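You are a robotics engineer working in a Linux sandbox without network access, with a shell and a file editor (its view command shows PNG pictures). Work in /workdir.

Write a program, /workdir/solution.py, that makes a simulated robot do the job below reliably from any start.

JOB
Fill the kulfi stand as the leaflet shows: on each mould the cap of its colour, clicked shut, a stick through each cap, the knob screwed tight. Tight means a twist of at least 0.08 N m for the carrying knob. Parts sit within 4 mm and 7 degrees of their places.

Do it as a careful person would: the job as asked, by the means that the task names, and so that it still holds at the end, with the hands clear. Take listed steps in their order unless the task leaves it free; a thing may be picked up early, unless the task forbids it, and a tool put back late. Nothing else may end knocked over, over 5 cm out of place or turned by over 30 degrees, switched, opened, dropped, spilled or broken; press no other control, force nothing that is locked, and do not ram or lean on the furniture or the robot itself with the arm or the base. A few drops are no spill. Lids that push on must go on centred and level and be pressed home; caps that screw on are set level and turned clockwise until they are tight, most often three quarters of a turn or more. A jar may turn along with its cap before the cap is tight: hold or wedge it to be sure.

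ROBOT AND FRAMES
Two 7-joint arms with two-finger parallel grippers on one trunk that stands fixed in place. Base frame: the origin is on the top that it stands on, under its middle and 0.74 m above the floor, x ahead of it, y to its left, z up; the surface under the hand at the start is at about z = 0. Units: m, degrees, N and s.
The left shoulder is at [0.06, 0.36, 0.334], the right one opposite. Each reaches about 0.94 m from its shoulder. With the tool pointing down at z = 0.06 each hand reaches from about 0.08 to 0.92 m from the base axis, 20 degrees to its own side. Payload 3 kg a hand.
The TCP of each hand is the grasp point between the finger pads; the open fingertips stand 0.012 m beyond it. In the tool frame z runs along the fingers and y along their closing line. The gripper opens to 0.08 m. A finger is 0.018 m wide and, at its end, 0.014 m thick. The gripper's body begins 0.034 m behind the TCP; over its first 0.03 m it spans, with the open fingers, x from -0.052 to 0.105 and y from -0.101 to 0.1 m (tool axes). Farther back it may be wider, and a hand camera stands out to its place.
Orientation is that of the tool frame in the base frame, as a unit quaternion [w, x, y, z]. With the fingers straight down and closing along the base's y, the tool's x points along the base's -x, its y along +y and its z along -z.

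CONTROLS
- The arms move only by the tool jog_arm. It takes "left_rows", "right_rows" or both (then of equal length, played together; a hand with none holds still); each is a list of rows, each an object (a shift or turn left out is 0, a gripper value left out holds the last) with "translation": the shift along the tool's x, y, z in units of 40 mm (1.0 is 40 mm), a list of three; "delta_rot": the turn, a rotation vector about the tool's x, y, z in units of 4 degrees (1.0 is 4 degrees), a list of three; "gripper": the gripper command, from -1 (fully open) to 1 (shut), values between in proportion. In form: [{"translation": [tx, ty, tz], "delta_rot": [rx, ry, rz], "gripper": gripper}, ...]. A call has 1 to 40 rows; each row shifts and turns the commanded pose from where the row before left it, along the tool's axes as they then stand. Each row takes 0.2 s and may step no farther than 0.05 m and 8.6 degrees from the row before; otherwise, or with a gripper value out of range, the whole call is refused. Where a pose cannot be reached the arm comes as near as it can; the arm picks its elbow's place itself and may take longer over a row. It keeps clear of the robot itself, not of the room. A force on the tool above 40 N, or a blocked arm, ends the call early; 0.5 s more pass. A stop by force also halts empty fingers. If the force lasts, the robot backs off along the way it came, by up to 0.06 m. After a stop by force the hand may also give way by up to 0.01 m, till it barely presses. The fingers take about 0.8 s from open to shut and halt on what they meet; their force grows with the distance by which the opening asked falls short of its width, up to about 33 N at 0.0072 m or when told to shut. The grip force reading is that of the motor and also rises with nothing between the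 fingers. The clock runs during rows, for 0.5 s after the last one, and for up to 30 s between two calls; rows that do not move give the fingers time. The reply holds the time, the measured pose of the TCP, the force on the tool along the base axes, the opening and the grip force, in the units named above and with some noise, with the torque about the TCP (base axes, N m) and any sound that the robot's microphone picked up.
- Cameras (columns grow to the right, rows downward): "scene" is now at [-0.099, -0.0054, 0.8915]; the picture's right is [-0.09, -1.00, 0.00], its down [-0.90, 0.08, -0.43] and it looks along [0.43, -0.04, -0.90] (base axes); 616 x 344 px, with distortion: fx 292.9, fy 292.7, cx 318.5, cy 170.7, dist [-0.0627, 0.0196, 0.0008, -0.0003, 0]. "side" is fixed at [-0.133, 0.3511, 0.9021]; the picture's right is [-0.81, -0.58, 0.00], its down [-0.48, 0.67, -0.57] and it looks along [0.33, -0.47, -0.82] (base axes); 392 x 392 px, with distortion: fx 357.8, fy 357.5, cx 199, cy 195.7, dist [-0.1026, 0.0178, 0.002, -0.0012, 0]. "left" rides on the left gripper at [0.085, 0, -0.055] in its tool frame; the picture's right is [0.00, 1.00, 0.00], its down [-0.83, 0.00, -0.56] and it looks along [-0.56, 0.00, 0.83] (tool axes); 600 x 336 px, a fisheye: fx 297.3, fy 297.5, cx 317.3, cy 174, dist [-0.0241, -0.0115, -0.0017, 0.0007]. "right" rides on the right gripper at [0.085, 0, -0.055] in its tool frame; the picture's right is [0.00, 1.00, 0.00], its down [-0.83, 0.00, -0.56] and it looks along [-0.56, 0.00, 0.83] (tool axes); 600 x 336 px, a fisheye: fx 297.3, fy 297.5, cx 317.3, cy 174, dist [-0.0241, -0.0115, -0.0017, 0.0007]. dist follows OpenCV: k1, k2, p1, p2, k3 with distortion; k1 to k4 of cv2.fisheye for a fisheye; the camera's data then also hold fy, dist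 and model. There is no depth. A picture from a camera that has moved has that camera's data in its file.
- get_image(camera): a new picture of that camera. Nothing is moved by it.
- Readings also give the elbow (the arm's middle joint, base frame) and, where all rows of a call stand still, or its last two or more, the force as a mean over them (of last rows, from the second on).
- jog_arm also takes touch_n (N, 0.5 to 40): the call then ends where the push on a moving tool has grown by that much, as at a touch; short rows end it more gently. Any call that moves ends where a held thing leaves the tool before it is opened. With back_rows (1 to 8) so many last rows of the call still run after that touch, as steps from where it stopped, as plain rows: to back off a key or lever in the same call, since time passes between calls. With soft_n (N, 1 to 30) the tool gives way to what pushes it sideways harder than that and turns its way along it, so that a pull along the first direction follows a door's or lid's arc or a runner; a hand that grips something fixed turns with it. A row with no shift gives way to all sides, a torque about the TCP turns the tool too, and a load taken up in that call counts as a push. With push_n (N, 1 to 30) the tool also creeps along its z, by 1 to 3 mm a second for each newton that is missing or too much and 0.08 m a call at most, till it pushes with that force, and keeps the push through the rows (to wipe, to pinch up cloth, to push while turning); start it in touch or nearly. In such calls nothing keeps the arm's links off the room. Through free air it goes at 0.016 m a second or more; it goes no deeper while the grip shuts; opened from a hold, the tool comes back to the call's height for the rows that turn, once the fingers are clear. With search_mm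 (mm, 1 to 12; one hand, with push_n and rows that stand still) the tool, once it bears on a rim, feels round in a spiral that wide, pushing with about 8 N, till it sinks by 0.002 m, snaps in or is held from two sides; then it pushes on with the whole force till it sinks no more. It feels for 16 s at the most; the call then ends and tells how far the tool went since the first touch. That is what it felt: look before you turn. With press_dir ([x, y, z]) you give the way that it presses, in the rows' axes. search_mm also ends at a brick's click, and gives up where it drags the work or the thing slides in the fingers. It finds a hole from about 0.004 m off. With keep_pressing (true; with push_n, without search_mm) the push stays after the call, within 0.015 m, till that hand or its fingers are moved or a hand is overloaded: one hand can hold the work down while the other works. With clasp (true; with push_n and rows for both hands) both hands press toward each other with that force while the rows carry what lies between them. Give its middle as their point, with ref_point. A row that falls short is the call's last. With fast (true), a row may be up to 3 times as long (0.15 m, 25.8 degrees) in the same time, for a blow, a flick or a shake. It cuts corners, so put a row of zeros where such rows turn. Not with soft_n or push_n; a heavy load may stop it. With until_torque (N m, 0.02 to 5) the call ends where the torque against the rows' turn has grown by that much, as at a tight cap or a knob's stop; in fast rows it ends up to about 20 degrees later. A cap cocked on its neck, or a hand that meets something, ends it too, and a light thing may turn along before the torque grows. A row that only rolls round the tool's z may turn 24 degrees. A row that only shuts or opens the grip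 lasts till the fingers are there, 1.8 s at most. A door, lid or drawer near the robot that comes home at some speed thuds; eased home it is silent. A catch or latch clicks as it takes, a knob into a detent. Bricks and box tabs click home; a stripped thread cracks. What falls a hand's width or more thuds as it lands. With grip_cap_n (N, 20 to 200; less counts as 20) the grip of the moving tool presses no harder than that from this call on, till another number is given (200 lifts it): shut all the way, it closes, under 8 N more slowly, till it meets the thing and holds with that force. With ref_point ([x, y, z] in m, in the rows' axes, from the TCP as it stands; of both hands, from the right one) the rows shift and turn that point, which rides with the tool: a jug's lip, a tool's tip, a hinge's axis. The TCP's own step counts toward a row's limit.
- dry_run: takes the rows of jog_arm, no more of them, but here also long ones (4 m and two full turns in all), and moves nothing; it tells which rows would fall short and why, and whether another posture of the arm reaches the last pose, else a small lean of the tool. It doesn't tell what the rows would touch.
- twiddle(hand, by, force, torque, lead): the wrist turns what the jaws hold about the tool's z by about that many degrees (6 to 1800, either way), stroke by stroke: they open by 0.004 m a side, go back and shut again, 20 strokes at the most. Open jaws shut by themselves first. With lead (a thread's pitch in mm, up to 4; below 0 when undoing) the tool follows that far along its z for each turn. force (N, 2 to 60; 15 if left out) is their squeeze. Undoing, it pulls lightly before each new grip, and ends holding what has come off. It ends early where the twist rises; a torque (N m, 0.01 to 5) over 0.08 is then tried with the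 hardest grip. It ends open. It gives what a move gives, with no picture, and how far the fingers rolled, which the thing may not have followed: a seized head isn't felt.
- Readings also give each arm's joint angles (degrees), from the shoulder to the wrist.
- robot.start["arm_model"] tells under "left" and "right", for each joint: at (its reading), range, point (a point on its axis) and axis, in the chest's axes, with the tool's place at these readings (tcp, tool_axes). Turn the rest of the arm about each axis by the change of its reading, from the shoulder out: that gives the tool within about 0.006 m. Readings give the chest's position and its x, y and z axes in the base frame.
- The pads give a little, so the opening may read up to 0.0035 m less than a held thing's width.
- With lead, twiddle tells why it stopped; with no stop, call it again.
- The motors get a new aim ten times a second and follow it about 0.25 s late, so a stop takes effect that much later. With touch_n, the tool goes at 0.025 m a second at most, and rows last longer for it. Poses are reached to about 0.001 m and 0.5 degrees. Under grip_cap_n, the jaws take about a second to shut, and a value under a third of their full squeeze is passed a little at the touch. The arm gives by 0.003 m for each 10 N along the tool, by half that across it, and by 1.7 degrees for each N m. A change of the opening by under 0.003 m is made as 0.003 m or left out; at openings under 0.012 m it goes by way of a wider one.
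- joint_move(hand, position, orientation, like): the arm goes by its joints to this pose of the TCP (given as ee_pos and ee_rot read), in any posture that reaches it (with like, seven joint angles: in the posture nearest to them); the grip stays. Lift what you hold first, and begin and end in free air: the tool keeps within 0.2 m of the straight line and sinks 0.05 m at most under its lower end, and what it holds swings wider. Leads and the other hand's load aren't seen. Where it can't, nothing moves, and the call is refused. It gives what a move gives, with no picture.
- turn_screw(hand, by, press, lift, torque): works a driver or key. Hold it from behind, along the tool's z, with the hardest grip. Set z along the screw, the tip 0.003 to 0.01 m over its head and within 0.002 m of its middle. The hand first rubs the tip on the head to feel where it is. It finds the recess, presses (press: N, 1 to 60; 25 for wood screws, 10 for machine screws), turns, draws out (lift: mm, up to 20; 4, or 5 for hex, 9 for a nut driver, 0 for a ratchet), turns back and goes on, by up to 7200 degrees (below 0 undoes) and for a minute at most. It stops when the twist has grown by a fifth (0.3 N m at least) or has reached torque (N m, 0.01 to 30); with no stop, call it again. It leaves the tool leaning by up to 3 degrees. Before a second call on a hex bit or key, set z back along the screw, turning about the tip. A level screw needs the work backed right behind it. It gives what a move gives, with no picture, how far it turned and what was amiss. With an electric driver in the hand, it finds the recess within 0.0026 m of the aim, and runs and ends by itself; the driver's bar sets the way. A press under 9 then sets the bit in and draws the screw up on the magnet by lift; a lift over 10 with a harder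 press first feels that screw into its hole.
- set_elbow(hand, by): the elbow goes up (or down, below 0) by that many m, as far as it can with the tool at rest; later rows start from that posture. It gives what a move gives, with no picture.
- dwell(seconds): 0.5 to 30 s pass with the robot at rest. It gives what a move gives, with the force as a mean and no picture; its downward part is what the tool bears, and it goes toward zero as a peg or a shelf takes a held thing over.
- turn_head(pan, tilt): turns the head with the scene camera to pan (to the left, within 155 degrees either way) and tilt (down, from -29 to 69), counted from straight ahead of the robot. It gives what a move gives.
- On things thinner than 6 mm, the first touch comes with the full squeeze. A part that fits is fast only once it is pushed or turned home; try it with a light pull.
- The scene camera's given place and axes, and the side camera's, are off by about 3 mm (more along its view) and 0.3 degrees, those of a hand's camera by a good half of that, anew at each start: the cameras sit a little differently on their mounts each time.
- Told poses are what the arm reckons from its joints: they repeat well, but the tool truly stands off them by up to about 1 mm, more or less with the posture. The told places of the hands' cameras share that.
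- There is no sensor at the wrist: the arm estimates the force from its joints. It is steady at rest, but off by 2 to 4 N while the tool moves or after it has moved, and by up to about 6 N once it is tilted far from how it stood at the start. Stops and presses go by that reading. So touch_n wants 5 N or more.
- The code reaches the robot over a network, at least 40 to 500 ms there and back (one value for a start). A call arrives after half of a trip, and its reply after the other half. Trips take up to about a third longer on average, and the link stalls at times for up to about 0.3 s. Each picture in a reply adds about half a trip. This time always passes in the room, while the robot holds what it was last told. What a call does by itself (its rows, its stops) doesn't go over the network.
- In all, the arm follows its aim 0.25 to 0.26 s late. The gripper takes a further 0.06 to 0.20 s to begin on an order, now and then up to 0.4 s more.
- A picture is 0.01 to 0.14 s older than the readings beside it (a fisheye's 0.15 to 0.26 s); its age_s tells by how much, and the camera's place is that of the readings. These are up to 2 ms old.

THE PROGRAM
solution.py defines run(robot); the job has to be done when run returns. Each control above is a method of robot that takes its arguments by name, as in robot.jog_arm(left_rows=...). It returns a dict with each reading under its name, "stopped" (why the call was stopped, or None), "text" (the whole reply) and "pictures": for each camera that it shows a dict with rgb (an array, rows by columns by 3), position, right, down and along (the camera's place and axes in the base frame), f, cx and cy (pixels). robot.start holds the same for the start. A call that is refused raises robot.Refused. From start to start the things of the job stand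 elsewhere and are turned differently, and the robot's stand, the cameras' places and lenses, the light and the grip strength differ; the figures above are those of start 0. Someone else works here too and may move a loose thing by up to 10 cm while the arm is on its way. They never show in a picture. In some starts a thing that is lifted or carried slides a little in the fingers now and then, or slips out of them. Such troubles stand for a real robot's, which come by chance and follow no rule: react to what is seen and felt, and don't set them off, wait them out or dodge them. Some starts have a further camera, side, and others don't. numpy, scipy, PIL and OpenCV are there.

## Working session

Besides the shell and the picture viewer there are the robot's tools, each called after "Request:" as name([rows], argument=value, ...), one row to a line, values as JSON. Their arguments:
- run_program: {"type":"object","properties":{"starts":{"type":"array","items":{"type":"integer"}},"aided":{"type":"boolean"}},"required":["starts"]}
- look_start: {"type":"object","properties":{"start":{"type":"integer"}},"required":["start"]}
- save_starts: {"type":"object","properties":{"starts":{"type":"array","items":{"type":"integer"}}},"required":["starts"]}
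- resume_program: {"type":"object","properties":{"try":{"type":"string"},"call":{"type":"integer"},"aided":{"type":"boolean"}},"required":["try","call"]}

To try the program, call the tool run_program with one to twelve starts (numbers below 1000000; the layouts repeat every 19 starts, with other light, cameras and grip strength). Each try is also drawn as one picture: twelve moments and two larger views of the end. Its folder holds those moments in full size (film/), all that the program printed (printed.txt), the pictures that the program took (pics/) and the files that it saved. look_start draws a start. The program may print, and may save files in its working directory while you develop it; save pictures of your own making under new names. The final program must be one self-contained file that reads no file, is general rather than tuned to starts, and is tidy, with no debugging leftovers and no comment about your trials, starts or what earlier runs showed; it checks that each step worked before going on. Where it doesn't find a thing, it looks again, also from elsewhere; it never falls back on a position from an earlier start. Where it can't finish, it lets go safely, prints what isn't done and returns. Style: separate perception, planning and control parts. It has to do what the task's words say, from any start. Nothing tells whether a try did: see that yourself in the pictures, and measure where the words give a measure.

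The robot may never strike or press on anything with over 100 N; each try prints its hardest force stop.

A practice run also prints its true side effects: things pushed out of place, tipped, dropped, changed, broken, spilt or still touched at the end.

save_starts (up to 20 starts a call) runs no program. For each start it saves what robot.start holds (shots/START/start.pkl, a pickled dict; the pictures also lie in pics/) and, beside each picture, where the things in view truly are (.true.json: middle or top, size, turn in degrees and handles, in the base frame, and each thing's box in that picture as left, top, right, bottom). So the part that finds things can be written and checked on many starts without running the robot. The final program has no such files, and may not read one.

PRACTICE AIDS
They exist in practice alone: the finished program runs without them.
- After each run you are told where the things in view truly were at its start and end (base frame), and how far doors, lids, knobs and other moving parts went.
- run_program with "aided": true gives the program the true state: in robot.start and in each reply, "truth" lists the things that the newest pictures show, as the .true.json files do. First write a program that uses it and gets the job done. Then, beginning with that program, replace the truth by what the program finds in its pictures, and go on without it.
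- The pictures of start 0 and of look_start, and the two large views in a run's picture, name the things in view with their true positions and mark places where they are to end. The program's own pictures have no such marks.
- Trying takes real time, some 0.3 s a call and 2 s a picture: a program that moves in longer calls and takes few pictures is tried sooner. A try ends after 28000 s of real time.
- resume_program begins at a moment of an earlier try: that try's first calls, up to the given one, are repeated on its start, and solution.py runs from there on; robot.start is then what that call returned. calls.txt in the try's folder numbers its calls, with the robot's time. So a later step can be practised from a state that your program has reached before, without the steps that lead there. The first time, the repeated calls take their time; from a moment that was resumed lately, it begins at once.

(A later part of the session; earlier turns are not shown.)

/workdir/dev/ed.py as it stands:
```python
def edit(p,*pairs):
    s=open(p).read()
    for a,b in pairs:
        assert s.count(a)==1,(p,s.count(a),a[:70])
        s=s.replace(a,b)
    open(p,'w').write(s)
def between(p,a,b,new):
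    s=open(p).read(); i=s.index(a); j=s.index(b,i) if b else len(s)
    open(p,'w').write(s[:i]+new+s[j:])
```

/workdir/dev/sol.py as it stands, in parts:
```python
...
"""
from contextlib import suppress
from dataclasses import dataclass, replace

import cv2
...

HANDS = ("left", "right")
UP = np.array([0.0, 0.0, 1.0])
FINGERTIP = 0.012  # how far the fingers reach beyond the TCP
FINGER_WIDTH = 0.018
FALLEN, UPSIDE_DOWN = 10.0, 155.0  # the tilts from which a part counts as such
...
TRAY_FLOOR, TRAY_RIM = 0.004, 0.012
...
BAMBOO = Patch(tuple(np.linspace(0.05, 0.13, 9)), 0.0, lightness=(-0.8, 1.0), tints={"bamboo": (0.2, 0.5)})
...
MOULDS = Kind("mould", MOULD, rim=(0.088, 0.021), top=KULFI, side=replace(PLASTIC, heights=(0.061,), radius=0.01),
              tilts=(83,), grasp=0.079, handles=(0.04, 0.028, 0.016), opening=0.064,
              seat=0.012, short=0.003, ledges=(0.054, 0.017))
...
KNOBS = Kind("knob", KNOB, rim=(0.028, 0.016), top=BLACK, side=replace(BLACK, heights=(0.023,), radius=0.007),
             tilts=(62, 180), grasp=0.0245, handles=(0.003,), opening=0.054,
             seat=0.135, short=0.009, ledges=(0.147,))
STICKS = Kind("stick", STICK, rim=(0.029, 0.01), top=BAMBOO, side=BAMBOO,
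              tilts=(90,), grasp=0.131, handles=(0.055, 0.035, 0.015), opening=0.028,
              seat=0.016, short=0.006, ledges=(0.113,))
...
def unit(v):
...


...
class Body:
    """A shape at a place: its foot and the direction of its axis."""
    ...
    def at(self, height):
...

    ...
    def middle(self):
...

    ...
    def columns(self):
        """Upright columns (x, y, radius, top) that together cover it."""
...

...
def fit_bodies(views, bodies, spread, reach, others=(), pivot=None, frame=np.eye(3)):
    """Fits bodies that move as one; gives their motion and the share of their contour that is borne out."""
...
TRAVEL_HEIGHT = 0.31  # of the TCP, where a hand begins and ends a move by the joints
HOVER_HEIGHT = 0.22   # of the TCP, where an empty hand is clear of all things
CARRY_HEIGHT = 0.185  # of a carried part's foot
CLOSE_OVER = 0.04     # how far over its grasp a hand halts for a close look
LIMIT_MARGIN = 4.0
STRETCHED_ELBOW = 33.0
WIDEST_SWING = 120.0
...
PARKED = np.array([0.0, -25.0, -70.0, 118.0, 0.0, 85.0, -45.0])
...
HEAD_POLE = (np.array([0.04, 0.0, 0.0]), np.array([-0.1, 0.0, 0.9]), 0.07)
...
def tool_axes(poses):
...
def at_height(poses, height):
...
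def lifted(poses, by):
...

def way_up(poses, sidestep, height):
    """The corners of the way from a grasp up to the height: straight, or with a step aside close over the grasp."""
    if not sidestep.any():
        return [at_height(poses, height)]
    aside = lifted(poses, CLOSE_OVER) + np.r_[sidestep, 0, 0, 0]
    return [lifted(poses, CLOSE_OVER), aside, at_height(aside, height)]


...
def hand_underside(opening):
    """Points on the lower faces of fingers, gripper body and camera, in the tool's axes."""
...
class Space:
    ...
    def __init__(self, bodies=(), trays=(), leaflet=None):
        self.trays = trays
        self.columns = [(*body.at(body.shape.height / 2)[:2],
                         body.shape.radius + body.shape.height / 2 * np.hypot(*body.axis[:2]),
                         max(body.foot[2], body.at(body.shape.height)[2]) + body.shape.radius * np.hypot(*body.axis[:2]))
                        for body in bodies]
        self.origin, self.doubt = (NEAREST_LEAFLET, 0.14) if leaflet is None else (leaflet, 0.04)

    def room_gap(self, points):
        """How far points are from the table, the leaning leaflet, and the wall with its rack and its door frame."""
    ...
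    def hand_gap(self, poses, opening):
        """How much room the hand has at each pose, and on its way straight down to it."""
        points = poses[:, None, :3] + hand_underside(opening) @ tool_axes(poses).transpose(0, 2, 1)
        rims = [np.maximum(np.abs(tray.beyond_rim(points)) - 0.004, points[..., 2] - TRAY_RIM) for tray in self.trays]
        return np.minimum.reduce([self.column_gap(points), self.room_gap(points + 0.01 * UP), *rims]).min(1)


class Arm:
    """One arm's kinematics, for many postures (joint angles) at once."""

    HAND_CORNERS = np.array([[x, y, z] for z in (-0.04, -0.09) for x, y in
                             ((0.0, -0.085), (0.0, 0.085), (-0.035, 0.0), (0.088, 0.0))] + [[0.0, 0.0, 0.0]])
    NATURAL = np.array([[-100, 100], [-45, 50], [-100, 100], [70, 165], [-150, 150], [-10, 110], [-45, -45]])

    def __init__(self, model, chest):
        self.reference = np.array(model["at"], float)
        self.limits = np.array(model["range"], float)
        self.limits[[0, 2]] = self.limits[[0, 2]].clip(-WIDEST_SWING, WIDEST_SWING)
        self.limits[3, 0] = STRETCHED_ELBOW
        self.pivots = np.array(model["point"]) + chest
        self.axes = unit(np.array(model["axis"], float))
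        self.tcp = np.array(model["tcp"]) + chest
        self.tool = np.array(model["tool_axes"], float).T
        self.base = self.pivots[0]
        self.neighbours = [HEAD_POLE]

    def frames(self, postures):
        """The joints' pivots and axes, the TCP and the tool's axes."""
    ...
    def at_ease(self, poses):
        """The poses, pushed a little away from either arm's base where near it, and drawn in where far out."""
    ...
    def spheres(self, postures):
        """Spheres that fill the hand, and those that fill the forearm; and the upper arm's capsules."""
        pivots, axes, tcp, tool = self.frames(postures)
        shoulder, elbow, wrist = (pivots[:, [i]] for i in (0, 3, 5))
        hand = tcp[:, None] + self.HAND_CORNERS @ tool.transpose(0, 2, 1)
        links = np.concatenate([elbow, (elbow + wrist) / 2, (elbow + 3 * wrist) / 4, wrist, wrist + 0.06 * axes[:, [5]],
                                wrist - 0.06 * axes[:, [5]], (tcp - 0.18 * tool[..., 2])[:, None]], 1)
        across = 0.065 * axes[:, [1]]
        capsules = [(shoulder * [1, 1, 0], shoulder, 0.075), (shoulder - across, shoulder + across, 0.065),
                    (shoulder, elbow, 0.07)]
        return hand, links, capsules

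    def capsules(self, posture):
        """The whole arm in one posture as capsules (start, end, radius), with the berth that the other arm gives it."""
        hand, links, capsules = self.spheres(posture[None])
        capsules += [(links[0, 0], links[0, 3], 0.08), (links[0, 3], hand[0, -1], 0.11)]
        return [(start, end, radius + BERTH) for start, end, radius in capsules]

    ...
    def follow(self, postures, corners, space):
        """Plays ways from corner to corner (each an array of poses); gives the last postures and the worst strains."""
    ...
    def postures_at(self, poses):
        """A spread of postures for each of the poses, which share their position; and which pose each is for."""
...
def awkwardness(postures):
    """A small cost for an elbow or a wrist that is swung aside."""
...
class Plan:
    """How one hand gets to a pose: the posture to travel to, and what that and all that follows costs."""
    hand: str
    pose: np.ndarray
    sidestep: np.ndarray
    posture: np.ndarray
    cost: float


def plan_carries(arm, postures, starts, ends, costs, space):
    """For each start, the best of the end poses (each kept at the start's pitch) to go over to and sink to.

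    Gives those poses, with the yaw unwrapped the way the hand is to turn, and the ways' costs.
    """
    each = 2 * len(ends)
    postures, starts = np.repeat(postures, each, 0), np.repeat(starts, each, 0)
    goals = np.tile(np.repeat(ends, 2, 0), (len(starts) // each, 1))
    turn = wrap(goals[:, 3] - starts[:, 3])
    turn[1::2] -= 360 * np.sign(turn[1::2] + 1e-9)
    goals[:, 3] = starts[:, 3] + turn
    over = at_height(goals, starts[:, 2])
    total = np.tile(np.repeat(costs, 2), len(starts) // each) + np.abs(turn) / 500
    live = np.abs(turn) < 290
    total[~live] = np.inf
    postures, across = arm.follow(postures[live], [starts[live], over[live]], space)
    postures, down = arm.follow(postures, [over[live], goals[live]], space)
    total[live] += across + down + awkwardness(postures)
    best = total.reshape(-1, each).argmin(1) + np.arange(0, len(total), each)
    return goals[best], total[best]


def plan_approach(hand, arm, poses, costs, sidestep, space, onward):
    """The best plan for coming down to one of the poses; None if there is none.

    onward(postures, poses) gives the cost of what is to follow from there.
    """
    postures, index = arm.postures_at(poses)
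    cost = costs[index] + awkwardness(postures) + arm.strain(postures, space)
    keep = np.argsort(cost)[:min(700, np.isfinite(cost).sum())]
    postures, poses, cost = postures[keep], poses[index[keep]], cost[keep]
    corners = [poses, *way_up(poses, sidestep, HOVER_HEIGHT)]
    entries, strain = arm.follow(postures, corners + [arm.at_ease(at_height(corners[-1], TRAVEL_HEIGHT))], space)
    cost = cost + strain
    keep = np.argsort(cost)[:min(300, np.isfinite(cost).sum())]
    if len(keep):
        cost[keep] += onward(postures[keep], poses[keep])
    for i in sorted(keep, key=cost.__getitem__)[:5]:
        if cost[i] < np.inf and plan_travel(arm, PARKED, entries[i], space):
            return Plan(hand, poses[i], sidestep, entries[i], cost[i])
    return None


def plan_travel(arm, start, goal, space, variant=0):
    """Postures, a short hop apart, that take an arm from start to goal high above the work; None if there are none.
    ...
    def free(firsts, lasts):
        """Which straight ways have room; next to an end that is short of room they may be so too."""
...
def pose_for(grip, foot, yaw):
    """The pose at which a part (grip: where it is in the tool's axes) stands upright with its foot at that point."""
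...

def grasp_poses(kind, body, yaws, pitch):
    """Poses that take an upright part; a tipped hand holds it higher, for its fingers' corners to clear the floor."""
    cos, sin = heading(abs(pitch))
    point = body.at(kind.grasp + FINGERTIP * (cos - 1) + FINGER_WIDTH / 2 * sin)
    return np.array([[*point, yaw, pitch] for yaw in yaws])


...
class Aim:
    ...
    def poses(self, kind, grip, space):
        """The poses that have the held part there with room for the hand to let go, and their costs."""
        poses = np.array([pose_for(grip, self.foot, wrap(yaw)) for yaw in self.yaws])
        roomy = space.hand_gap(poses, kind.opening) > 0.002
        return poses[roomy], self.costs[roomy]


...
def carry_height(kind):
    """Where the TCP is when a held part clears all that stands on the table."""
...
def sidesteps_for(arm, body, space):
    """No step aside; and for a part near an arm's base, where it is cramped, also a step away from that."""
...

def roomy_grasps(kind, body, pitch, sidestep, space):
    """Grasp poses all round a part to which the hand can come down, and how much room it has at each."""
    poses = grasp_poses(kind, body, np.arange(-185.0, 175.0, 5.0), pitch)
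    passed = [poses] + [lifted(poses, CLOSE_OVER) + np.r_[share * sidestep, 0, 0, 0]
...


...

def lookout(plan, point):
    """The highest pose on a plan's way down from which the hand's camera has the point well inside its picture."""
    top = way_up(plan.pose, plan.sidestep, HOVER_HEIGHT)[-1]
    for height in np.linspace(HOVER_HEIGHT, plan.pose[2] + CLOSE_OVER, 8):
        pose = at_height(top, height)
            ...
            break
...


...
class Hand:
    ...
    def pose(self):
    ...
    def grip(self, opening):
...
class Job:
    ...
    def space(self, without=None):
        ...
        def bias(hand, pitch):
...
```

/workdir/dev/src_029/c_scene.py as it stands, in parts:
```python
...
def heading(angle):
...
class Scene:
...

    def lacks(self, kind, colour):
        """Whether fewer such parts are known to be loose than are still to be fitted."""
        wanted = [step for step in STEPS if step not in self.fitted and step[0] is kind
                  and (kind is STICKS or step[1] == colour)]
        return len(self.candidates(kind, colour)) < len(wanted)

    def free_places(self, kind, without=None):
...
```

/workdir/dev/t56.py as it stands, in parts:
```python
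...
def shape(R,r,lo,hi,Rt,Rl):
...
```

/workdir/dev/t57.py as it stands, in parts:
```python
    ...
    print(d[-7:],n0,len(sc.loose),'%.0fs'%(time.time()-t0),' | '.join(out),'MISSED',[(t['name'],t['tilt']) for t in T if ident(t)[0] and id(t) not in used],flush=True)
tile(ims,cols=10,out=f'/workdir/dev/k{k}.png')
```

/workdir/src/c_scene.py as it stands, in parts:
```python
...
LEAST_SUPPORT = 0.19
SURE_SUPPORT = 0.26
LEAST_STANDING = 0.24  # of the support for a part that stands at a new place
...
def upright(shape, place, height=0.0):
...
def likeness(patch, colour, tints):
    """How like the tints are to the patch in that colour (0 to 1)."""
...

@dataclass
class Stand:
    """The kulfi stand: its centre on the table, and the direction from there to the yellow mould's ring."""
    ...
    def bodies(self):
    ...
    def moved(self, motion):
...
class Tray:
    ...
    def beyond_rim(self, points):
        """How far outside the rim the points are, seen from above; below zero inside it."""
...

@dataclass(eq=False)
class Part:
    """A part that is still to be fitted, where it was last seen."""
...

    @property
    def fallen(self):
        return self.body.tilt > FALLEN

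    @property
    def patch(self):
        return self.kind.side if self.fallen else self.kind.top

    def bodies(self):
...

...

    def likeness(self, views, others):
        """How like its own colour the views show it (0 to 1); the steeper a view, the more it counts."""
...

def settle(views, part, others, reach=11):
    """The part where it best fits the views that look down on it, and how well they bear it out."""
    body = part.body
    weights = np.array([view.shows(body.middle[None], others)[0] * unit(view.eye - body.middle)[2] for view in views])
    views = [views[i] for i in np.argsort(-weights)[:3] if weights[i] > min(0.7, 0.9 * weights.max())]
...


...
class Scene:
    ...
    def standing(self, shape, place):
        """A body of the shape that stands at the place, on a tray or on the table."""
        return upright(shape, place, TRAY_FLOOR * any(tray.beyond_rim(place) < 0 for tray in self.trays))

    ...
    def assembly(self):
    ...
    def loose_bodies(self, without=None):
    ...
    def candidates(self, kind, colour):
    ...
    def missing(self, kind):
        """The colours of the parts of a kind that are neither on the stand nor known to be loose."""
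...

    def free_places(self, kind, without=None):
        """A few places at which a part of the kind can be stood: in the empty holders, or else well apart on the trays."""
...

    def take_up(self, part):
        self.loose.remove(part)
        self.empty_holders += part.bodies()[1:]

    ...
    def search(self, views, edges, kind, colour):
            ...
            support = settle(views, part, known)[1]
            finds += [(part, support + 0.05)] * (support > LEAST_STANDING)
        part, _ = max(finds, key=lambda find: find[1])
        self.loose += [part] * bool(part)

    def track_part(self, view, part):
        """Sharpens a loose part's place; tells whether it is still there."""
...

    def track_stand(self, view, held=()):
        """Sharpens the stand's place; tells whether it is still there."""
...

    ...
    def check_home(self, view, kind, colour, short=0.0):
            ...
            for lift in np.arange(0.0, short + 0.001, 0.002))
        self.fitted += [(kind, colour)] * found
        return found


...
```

```bash
cd /workdir; export OMP_NUM_THREADS=1 OPENBLAS_NUM_THREADS=1; cat > /tmp/e.py <<'E'
import sys; sys.path.insert(0,'/workdir/dev')
from ed import *
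edit('/workdir/src/c_scene.py',
('''            finds += [(part, support + 0.05)] * (support > LEAST_STANDING)
        part, _ = max(finds, key=lambda find: find[1])
        self.loose += [part] * bool(part)
''','''            if support > LEAST_STANDING:
                finds.append((part, support + 0.05))
        part, _ = max(finds, key=lambda find: find[1])
        if part:
            self.loose.append(part)
'''),
('''        self.fitted += [(kind, colour)] * found
''','''        if found:
            self.fitted.append((kind, colour))
'''))
E
python3 /tmp/e.py; grep -n '\] \* ' src/*.py | cut -c1-170
(python3 dev/t57.py 0 > /tmp/o0.txt 2>&1 & sleep 2; python3 dev/t57.py 1 > /tmp/o1.txt 2>&1; wait); cat /tmp/o0.txt /tmp/o1.txt | cut -c1-330
```

```text
src/b_vision.py:146:        return local[..., :2] * (bent / off_axis)[..., None] * self.focal + self.centre
src/b_vision.py:172:                seen[near] = ~body.contains(points[near, None] + steps[..., None] * towards[near, None]).any(1)
src/b_vision.py:190:        along = normals[:, ::-1] * [1, -1]
src/b_vision.py:191:        line = pixels[:, None] + offsets[:, None] * normals[:, None]
src/b_vision.py:197:        strength = np.maximum(across - 1.5 * lengthwise, 0)[:, 2:-2] * ((here > before) & (here >= after))
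src/b_vision.py:215:    normals = unit(view.project(points + 1e-5 * tangents) - pixels)[:, ::-1] * [1, -1]
src/c_scene.py:151:        return [self.body] + [Body(HOLDER, self.body.foot, UP)] * (self.kind is STICKS and not self.fallen)
src/c_scene.py:190:            sides = (np.array([-0.5, 0.5])[:, None, None] * TRAY_SIZE[i] * axes[i]
src/c_scene.py:191:                     + np.linspace(-0.45, 0.45, 100)[:, None] * TRAY_SIZE[1 - i] * axes[1 - i])
src/c_scene.py:242:    return Body(shape, np.r_[-axis[:2] * shape.height / 2, TRAY_FLOOR + lift], axis)
src/c_scene.py:264:    hidden = body.contains(points[:, None] + np.arange(0, 0.05, 0.002)[:, None] * UP).any(1)
src/c_scene.py:274:    weights = np.array([view.shows(body.middle[None], others)[0] * unit(view.eye - body.middle)[2] for view in views])
src/c_scene.py:296:            votes = outline_votes(edges, body) * np.sqrt(gathered([paint] * len(points), points)) * room
src/c_scene.py:300:    part, support, vote = max(fits, key=lambda fit: fit[1] * fit[2], default=(None, 0, 0))
src/d_planning.py:63:    return np.linalg.norm(points - start - share[..., None] * span, axis=-1)
src/d_planning.py:154:                upside_down = (tool[..., 2] * wanted[..., 2]).sum(1) < 0
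src/d_planning.py:168:        share = np.linspace(0, 1, count + 1)[1:].reshape(-1, *[1] * np.ndim(start))
src/d_planning.py:170:        way[..., :2] = self.base[:2] + way[..., :1] * np.stack([np.cos(way[..., 1]), np.sin(way[..., 1])], -1)
src/d_planning.py:176:        for base, far in ((self.base[:2], 0.66), (self.base[:2] * [1, -1], np.inf)):
src/d_planning.py:242:        roll = np.arctan2((np.cross(tool[..., 1], wanted) * axes[:, 6]).sum(1), (tool[..., 1] * wanted).sum(1))
src/d_planning.py:404:    aside = np.array([0.0, -12.0, 12.0] + [-45.0, 45.0] * (kind is STICKS))
src/d_planning.py:420:    base = min(arm.base[:2], arm.base[:2] * [1, -1], key=lambda base: np.linalg.norm(body.foot[:2] - base))
src/e_control.py:136:        self.jog([{}] * round(seconds / 0.2), push_n=force, press_dir=(-UP @ self.axes).tolist(), **options)
start20 16 15 32s yel-mould t85/83 e1 | bam-stick t87/85 e6 | bam-stick t87/86 e1 | knob t0 MISSED [('purple mould cap', 110)]
start22 16 15 39s yel-cap t28/29 e2 | whi-cap t178/180 e2 | bam-stick t91/90 e2 | bam-stick t86/79 e8 | knob t178 MISSED [('pink mould cap', 0)]
start24 16 16 32s knob t0 | pur-cap t178/180 e1 | bam-stick t87/90 e2 | bam-stick t89/86 e2 MISSED []
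start25 16 16 33s gre-mould t84/83 e2 | pin-mould t79/83 e2 | whi-mould t82/83 e2 | bam-stick t84/96 e2 | bam-stick t88/85 e2 | knob t63 MISSED []
start28 16 15 35s bam-stick t84/97 e2 | bam-stick t97/95 e2 | knob t179 MISSED [('purple mould cap', 180)]
start31 16 16 36s pin-mould t84/83 e1 | whi-mould t76/76 e3 | bam-stick t91/90 e3 | bam-stick t94/81 e6 | knob t172 MISSED []
start38 16 14 35s bam-stick t0/0 e6 | yel-cap t172/172 e3 | BAD pur-cap t20/0 e2 | gre-mould t81/83 e2 | pin-mould t84/83 e1 | whi-mould t85/83 e3 | bam-stick t99/99 e4 MISSED [('bamboo stick', 90)]
start41 16 14 35s whi-mould t84/83 e1 | bam-stick t89/90 e5 | knob t177 MISSED [('rose mould', 142), ('bamboo stick', 99)]
start44 16 16 39s yel-mould t83/83 e1 | pin-mould t88/83 e2 | whi-mould t82/83 e2 | pur-mould t83/83 e2 | bam-stick t91/90 e1 | bam-stick t92/90 e5 | knob t51 MISSED []
start47 16 14 38s pur-cap t28/29 e2 | gre-mould t83/83 e1 | pur-mould t83/83 e2 | bam-stick t89/90 e2 | knob t64 MISSED [('bamboo stick', 111), ('yellow mould cap', 0)]
start20 16 15 33s yel-mould t82/83 e2 | bam-stick t87/85 e3 | bam-stick t86/86 e2 | knob t0 MISSED [('purple mould cap', 110)]
start22 16 15 39s yel-cap t29/29 e2 | whi-cap t178/180 e2 | bam-stick t91/90 e0 | bam-stick t93/79 e10 | knob t175 MISSED [('pink mould cap', 0)]
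start24 16 16 33s knob t0 | pur-cap t179/180 e1 | bam-stick t85/86 e0 | bam-stick t88/90 e1 MISSED []
start25 16 16 33s gre-mould t81/83 e3 | pin-mould t80/83 e3 | whi-mould t84/83 e2 | bam-stick t84/96 e2 | bam-stick t87/85 e2 | knob t62 MISSED []
start28 16 15 35s bam-stick t83/97 e2 | bam-stick t84/95 e2 | knob t179 MISSED [('purple mould cap', 180)]
start31 16 16 36s pin-mould t84/83 e1 | whi-mould t77/76 e3 | bam-stick t91/81 e5 | bam-stick t92/90 e3 | knob t173 MISSED []
start38 16 15 33s bam-stick t0/0 e6 | BAD yel-cap t20/172 e11 | gre-mould t83/83 e4 | pin-mould t81/83 e2 | whi-mould t84/83 e2 | bam-stick t91/99 e6 | bam-stick t89/90 e7 | knob t67 MISSED [('purple mould cap', 0)]
start41 16 14 35s whi-mould t85/83 e1 | bam-stick t93/90 e5 | knob t177 MISSED [('rose mould', 142), ('bamboo stick', 99)]
start44 16 15 39s yel-mould t83/83 e2 | pin-mould t88/83 e4 | whi-mould t85/83 e2 | pur-mould t83/83 e3 | bam-stick t91/90 e1 | knob t177 MISSED [('bamboo stick', 90)]
start47 16 13 38s pur-cap t29/29 e2 | pur-mould t83/83 e3 | bam-stick t91/90 e2 | knob t65 MISSED [('pista mould', 83), ('bamboo stick', 111), ('yellow mould cap', 0)]
```

```bash
cd /workdir; cat > /tmp/e.py <<'E'
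import sys; sys.path.insert(0,'/workdir/dev')
from ed import *
A,B,C,D,E_,F=[f'/workdir/src/{n}.py' for n in 'a_model b_vision c_scene d_planning e_control f_job'.split()]
edit(A,('from contextlib import suppress\n','from contextlib import suppress\nfrom copy import copy\n'),
 ('HANDS = ("left", "right")\n','HANDS = ("left", "right")\nOTHER = {"left": "right", "right": "left"}\n'),
 ('handles=(0.055, 0.035, 0.015)','handles=(0.06, 0.04, 0.02)'))
# ---- scene
edit(C,
('''@dataclass(eq=False)
class Part:''','''def floor_at(points, trays):
    """The height of the tray or table under the points."""
    return TRAY_FLOOR * np.any([tray.beyond_rim(points) < 0 for tray in trays], 0)


@dataclass(eq=False)
class Part:'''),
('''    @property
    def patch(self):''','''    @property
    def standing(self):
        return bool(not self.fallen and self.body.foot[2] <= TRAY_FLOOR)

    @property
    def patch(self):'''),
('(self.kind is STICKS and not self.fallen)','(self.kind is STICKS and self.standing)'),
('''        return upright(shape, place, TRAY_FLOOR * any(tray.beyond_rim(place) < 0 for tray in self.trays))''',
 '''        return upright(shape, place, floor_at(place, self.trays))'''),
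('''def settle(views, part, others, reach=11):
    """The part where it best fits the views that look down on it, and how well they bear it out."""
    body = part.body
''','''def refit(views, part, others, reach):
    """The part where it best fits the views, and their support; one that stands is kept standing."""
    side = unit(np.cross(UP, part.body.axis) + [1e-6, 0, 0])
    spread = [0.003, 0.003, 0, 0, 0, 0] if part.standing else [0.003, 0.003, 0.003, 6, 6, 6]
    motion, support = fit_bodies(views, part.bodies(), spread, reach, others, part.body.middle,
                                 np.c_[np.cross(side, UP), side, UP])
    return replace(part, body=part.body.moved(motion)), support


def settle(views, part, others, reach=11):
    """The part where it best fits the views that look down on it, and how well they bear it out."""
    body = part.body
'''),
('''    def free_places(''','''    def lacks(self, kind, colour):
        """Whether a part that this step might need is missing or has fallen."""
        return (bool({colour, *BAMBOO.tints} & set(self.missing(kind)))
                or any(part.fallen for part in self.candidates(kind, colour)))

    def free_places('''),
('''        self.loose.remove(part)
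        self.empty_holders += part.bodies()[1:]''','''        self.forget(part)
        self.empty_holders += part.bodies()[1:]'''),
('''    def take_up(self, part):''','''    def forget(self, part):
        self.loose = [other for other in self.loose if other is not part]

    def take_up(self, part):'''))
between(C,'    def track_part(self, view, part):','    def track_stand(','''    def track_part(self, views, part):
        """Sharpens a part's place, by the last view alone where it stands; tells whether it is still there."""
        others = self.assembly() + self.loose_bodies(without=part)
        first_guess = len(views) == 1 and not part.standing
        found, support = refit(views[-1:] if part.standing else views, part, others, 20 if first_guess else 10)
        glossy = part.kind is KNOBS and support > 0.35  # the knob's gloss can hide its black
        if (support < (SURE_SUPPORT if part.kind is STICKS else LEAST_SUPPORT)
                or found.likeness(views[-1:], others) < 0.3 and not glossy):
            self.forget(part)
            return False
        part.body = found.body
        return True

''')
# ---- planning
edit(D,
('''CLOSE_OVER = 0.04 ''','''WELL_OVER = 0.085     # how far over its grasp a hand hovers at the least
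CLOSE_OVER = 0.04 '''),
('''LIMIT_MARGIN = 4.0
''','''STEEPEST = 50.0       # of the hand's pitch when it sets a part down
MEETING = np.array([0.36, 0.0, 0.33])  # where one hand offers a part to the other
LIMIT_MARGIN = 4.0
'''),
('''def way_up(poses, sidestep, height):
    """The corners of the way from a grasp up to the height: straight, or with a step aside close over the grasp."""
''','''def backed_off(poses):
    return poses - np.concatenate([0.07 * tool_axes(poses)[..., 2], 0 * poses[..., 3:]], -1)


def way_up(poses, sidestep, height):
    """The corners of the way from a grasp up to the height: straight, or with a step aside close over the grasp."""
    height = np.maximum(height, poses[..., 2] + WELL_OVER)
'''),
('''        self.columns = [(*body.at(body.shape.height / 2)[:2],
                         body.shape.radius + body.shape.height / 2 * np.hypot(*body.axis[:2]),
                         max(body.foot[2], body.at(body.shape.height)[2]) + body.shape.radius * np.hypot(*body.axis[:2]))
                        for body in bodies]
''','''        self.columns = [column for body in bodies for column in body.columns()]
'''),
('''        points = poses[:, None, :3] + hand_underside(opening) @ tool_axes(poses).transpose(0, 2, 1)
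''','''        underside = hand_underside(opening)
        points = poses[:, None, :3] + underside @ tool_axes(poses).transpose(0, 2, 1)
        floor = points[..., 2] - floor_at(points, self.trays) + np.where(underside[:, 2] > -0.03, 0.014, 0.004)
'''),
('self.room_gap(points + 0.01 * UP), *rims]','self.room_gap(points + 0.01 * UP), floor, *rims]'),
('''    HAND_CORNERS = np.array([[x, y, z] for z in (-0.04, -0.09) for x, y in
                             ((0.0, -0.085), (0.0, 0.085), (-0.035, 0.0), (0.088, 0.0))] + [[0.0, 0.0, 0.0]])
''','''    HAND_CORNERS = np.array([[x, y, z] for z in (-0.04, -0.09) for x, y in
                             ((0.0, -0.085), (0.0, 0.085), (-0.035, 0.0), (0.088, 0.0))] + [[0.0, 0.0, 0.0]])
'''),
('''        self.neighbours = [HEAD_POLE]

''','''        self.corners = self.HAND_CORNERS
        self.neighbours = [HEAD_POLE]

    def among(self, capsules, load=None):
        """The same arm beside these capsules of the other one, and with a load (a body in the tool's axes)."""
        arm = copy(self)
        arm.neighbours = [HEAD_POLE, *capsules]
        if load:
            arm.corners = np.insert(self.corners, -1, [load.foot, load.at(load.shape.height)], 0)
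        return arm

'''),
('hand = tcp[:, None] + self.HAND_CORNERS @','hand = tcp[:, None] + self.corners @'),
('''as capsules (start, end, radius), with the berth that the other arm gives it."""''',
 '''as capsules (start, end, radius) with a berth round them; the last is the hand."""'''),
('''    posture: np.ndarray
    cost: float
''','''    posture: np.ndarray
    cost: float
    height: float = 0.0  # at which it takes the part
'''),
('''the best of the end poses (each kept at the start's pitch) to go''','the best of the end poses to go'),
('''    entries, strain = arm.follow(postures, corners + [arm.at_ease(at_height(corners[-1], TRAVEL_HEIGHT))], space)
''','''    corners.append(arm.at_ease(at_height(corners[-1], corners[-1][:, 2].clip(TRAVEL_HEIGHT))))
    entries, strain = arm.follow(postures, corners, space)
'''),
('''        roomy = space.hand_gap(poses, kind.opening) > 0.002
''','''        roomy = (space.hand_gap(poses, kind.opening) > 0.002) & (np.abs(poses[:, 4]) < STEEPEST)
'''))
between(D,'def grasp_poses(','@dataclass\nclass Aim','''def grasp_poses(body, height, yaws, pitch, trays):
    """Poses that take a part at that height along it, or so far above that the fingers' corners clear the floor."""
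    cos, sin = heading(abs(pitch))
    x, y, z = point = body.at(height)
    lowest = floor_at(point, trays) + FINGERTIP * cos + FINGER_WIDTH / 2 * sin + 0.1 * body.shape.radius
    return np.array([[x, y, max(z, lowest), yaw, pitch] for yaw in yaws])


def in_tool(body, pose):
    """A body in the axes of the tool at the pose, once the jaws have shut on it and drawn it to their middle."""
    axes, plane = tool_axes(pose), np.array([1.0, 0.0, 1.0])
    axis, height = unit(body.axis @ axes * plane), (pose[:3] - body.foot) @ body.axis
    return Body(body.shape, (body.at(height) - pose[:3]) @ axes * plane - height * axis, axis)


''')
between(D,'def roomy_grasps(','def lookout(','''def grasps_for(kind, body, to_offer):
    """The ways to take a part, as (height, yaws, pitch); one that is to be offered keeps its top free."""
    if FALLEN < body.tilt < UPSIDE_DOWN:
        fans = [body.bearing + turn + np.array([-5.0, 0.0, 5.0]) for turn in ([0] if to_offer else [0, 180])]
    else:
        fans = [np.arange(-185.0, 175.0, 5.0)]
    if to_offer:
        return [(height, fans[0], pitch) for height in kind.handles for pitch in (0.0, -14.0)]
    return [(kind.grasp, yaws, pitch) for yaws in fans for pitch in (0.0, -14.0, 14.0, -26.0, 26.0, -38.0, 38.0)]


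def roomiest(kind, poses, sidestep, space):
    """Of every three grasp poses the roomiest, if the hand can come down to it; and how much room it has there."""
    passed = [poses] + [lifted(poses, CLOSE_OVER) + np.r_[share * sidestep, 0, 0, 0]
                        for share in (0.3, 0.6, 1) if sidestep.any()]
    gaps = np.min([space.hand_gap(each, kind.opening) for each in passed], 0)
    best = (gaps.reshape(-1, 3) + [0, 0.001, 0]).argmax(1) + np.arange(0, len(poses), 3)
    best = best[gaps[best] >= 0.004]
    return poses[best], gaps[best]


def carrying_costs(arm, kind, sidestep, ends, costs, space):
    """A function that tells for grasps (postures and poses) what it costs to take the part on to one of the ends."""
    def onward(postures, starts):
        corners = [starts, *way_up(starts, sidestep, carry_height(kind))]
        postures, lift = arm.follow(postures, corners, space)
        return lift + plan_carries(arm, postures, corners[-1], ends, costs, space)[1]

    return onward


def plan_pick(arms, space, kind, body, aim, bias):
    """The best plan for taking a part so that it can be brought to the aim, or with no aim offered; None if none.

    bias(hand, pitch) gives a cost to begin with.
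    """
    options = [(bias(hand, pitch) + abs(pitch) / 10 + 0.7 * sidestep.any(), hand, sidestep, height, yaws, pitch)
               for hand in arms for height, yaws, pitch in grasps_for(kind, body, aim is None)
               for sidestep in sidesteps_for(arms[hand], body, space)]
    best = None
    for extra, hand, sidestep, height, yaws, pitch in sorted(options, key=lambda option: option[0]):
        if best and best.cost < extra + 1.2:
            break
        poses, gaps = roomiest(kind, grasp_poses(body, height, yaws, pitch, space.trays), sidestep, space)
        if not len(poses):
            continue
        onward = None
        if aim:
            ends, costs = aim.poses(kind, in_tool(body, poses[0]), space)
            if not len(ends):
                continue
            onward = carrying_costs(arms[hand], kind, sidestep, ends, costs, space)
        plan = plan_approach(hand, arms[hand], poses, extra + 2 * np.exp(-gaps / 0.008), sidestep, space, onward)
        if plan and (best is None or plan.cost < best.cost):
            best = replace(plan, height=height)
    return best


def plan_handover(arms, hand, kind, grip, aim, space):
    """A posture in which a hand offers its part upright, and a plan for the other to take it; None if there is none.

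    The taker's fingers lie across the giver's, but on a mould, where they would meet its palm, alongside them.
    """
    giver, taker, still = arms[hand], arms[OTHER[hand]], np.zeros(2)
    pitch = pose_for(grip, MEETING, 0.0)[4]
    place = MEETING + 0.12 * UP * (abs(pitch) > 135)
    offers = np.array([[*place, -np.sign(giver.base[1]) * turn, pitch] for turn in np.arange(30.0, 151.0, 20.0)])
    postures, index = giver.postures_at(offers)
    costs = giver.follow(postures, [offers[index], backed_off(offers[index])], space)[1] + awkwardness(postures)
    options = []
    for i in np.argsort(costs)[:min(12, np.isfinite(costs).sum())]:
        offer = offers[index[i]]
        body = grip.moved((tool_axes(offer), offer[:3]))
        poses = grasp_poses(body, kind.grasp, offer[3] + np.array([180] if kind is MOULDS else [90, 270]), 0.0, [])
        onward = carrying_costs(taker, kind, still, *aim.poses(kind, in_tool(body, poses[0]), space), space)
        plan = plan_approach(OTHER[hand], taker.among(giver.capsules(postures[i])[:-1]), poses, np.zeros(2), still,
                             space, lambda *grasps: onward(*grasps).clip(None, 5.0))
        if plan and plan_travel(giver, PARKED, postures[i], space):
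            options.append((costs[i] + plan.cost, postures[i], replace(plan, height=kind.grasp)))
    return min(options, key=lambda option: option[0])[1:] if options else None


''')
edit(D,('''    onward(postures, poses) gives the cost of what is to follow from there.''','''    onward(postures, poses), if given, tells the cost of what is to follow from there.'''),
('''    if len(keep):
        cost[keep] += onward''','''    if onward and len(keep):
        cost[keep] += onward'''),
('np.linspace(HOVER_HEIGHT, plan.pose[2] + CLOSE_OVER, 8)','np.linspace(top[2], plan.pose[2] + CLOSE_OVER, 8)'))
E
python3 /tmp/e.py; sed -n '/^def refit/,/^def find_fallen/p' src/c_scene.py
```

```text
def refit(views, part, others, reach):
    """The part where it best fits the views, and their support; one that stands is kept standing."""
    side = unit(np.cross(UP, part.body.axis) + [1e-6, 0, 0])
    spread = [0.003, 0.003, 0, 0, 0, 0] if part.standing else [0.003, 0.003, 0.003, 6, 6, 6]
    motion, support = fit_bodies(views, part.bodies(), spread, reach, others, part.body.middle,
                                 np.c_[np.cross(side, UP), side, UP])
    return replace(part, body=part.body.moved(motion)), support


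def settle(views, part, others, reach=11):
    """The part where it best fits the views that look down on it, and how well they bear it out."""
    body = part.body
    weights = np.array([view.shows(body.middle[None], others)[0] * unit(view.eye - body.middle)[2] for view in views])
    views = [views[i] for i in np.argsort(-weights)[:3] if weights[i] > min(0.7, 0.9 * weights.max())]
    side = unit(np.cross(UP, body.axis) + [1e-6, 0, 0])
    spread = [0.003, 0.003, 0.003, 6, 6, 6] if part.fallen else [0.003, 0.003, 0.001, 0, 0, 0]
    motion, support = fit_bodies(views, [body], spread, reach, others, body.middle, np.c_[np.cross(side, UP), side, UP])
    part = replace(part, body=body.moved(motion))
    return part, support * min(2 * part.likeness(views, others), 1)


def find_fallen(views, edges, kind, colour, known, back):
```

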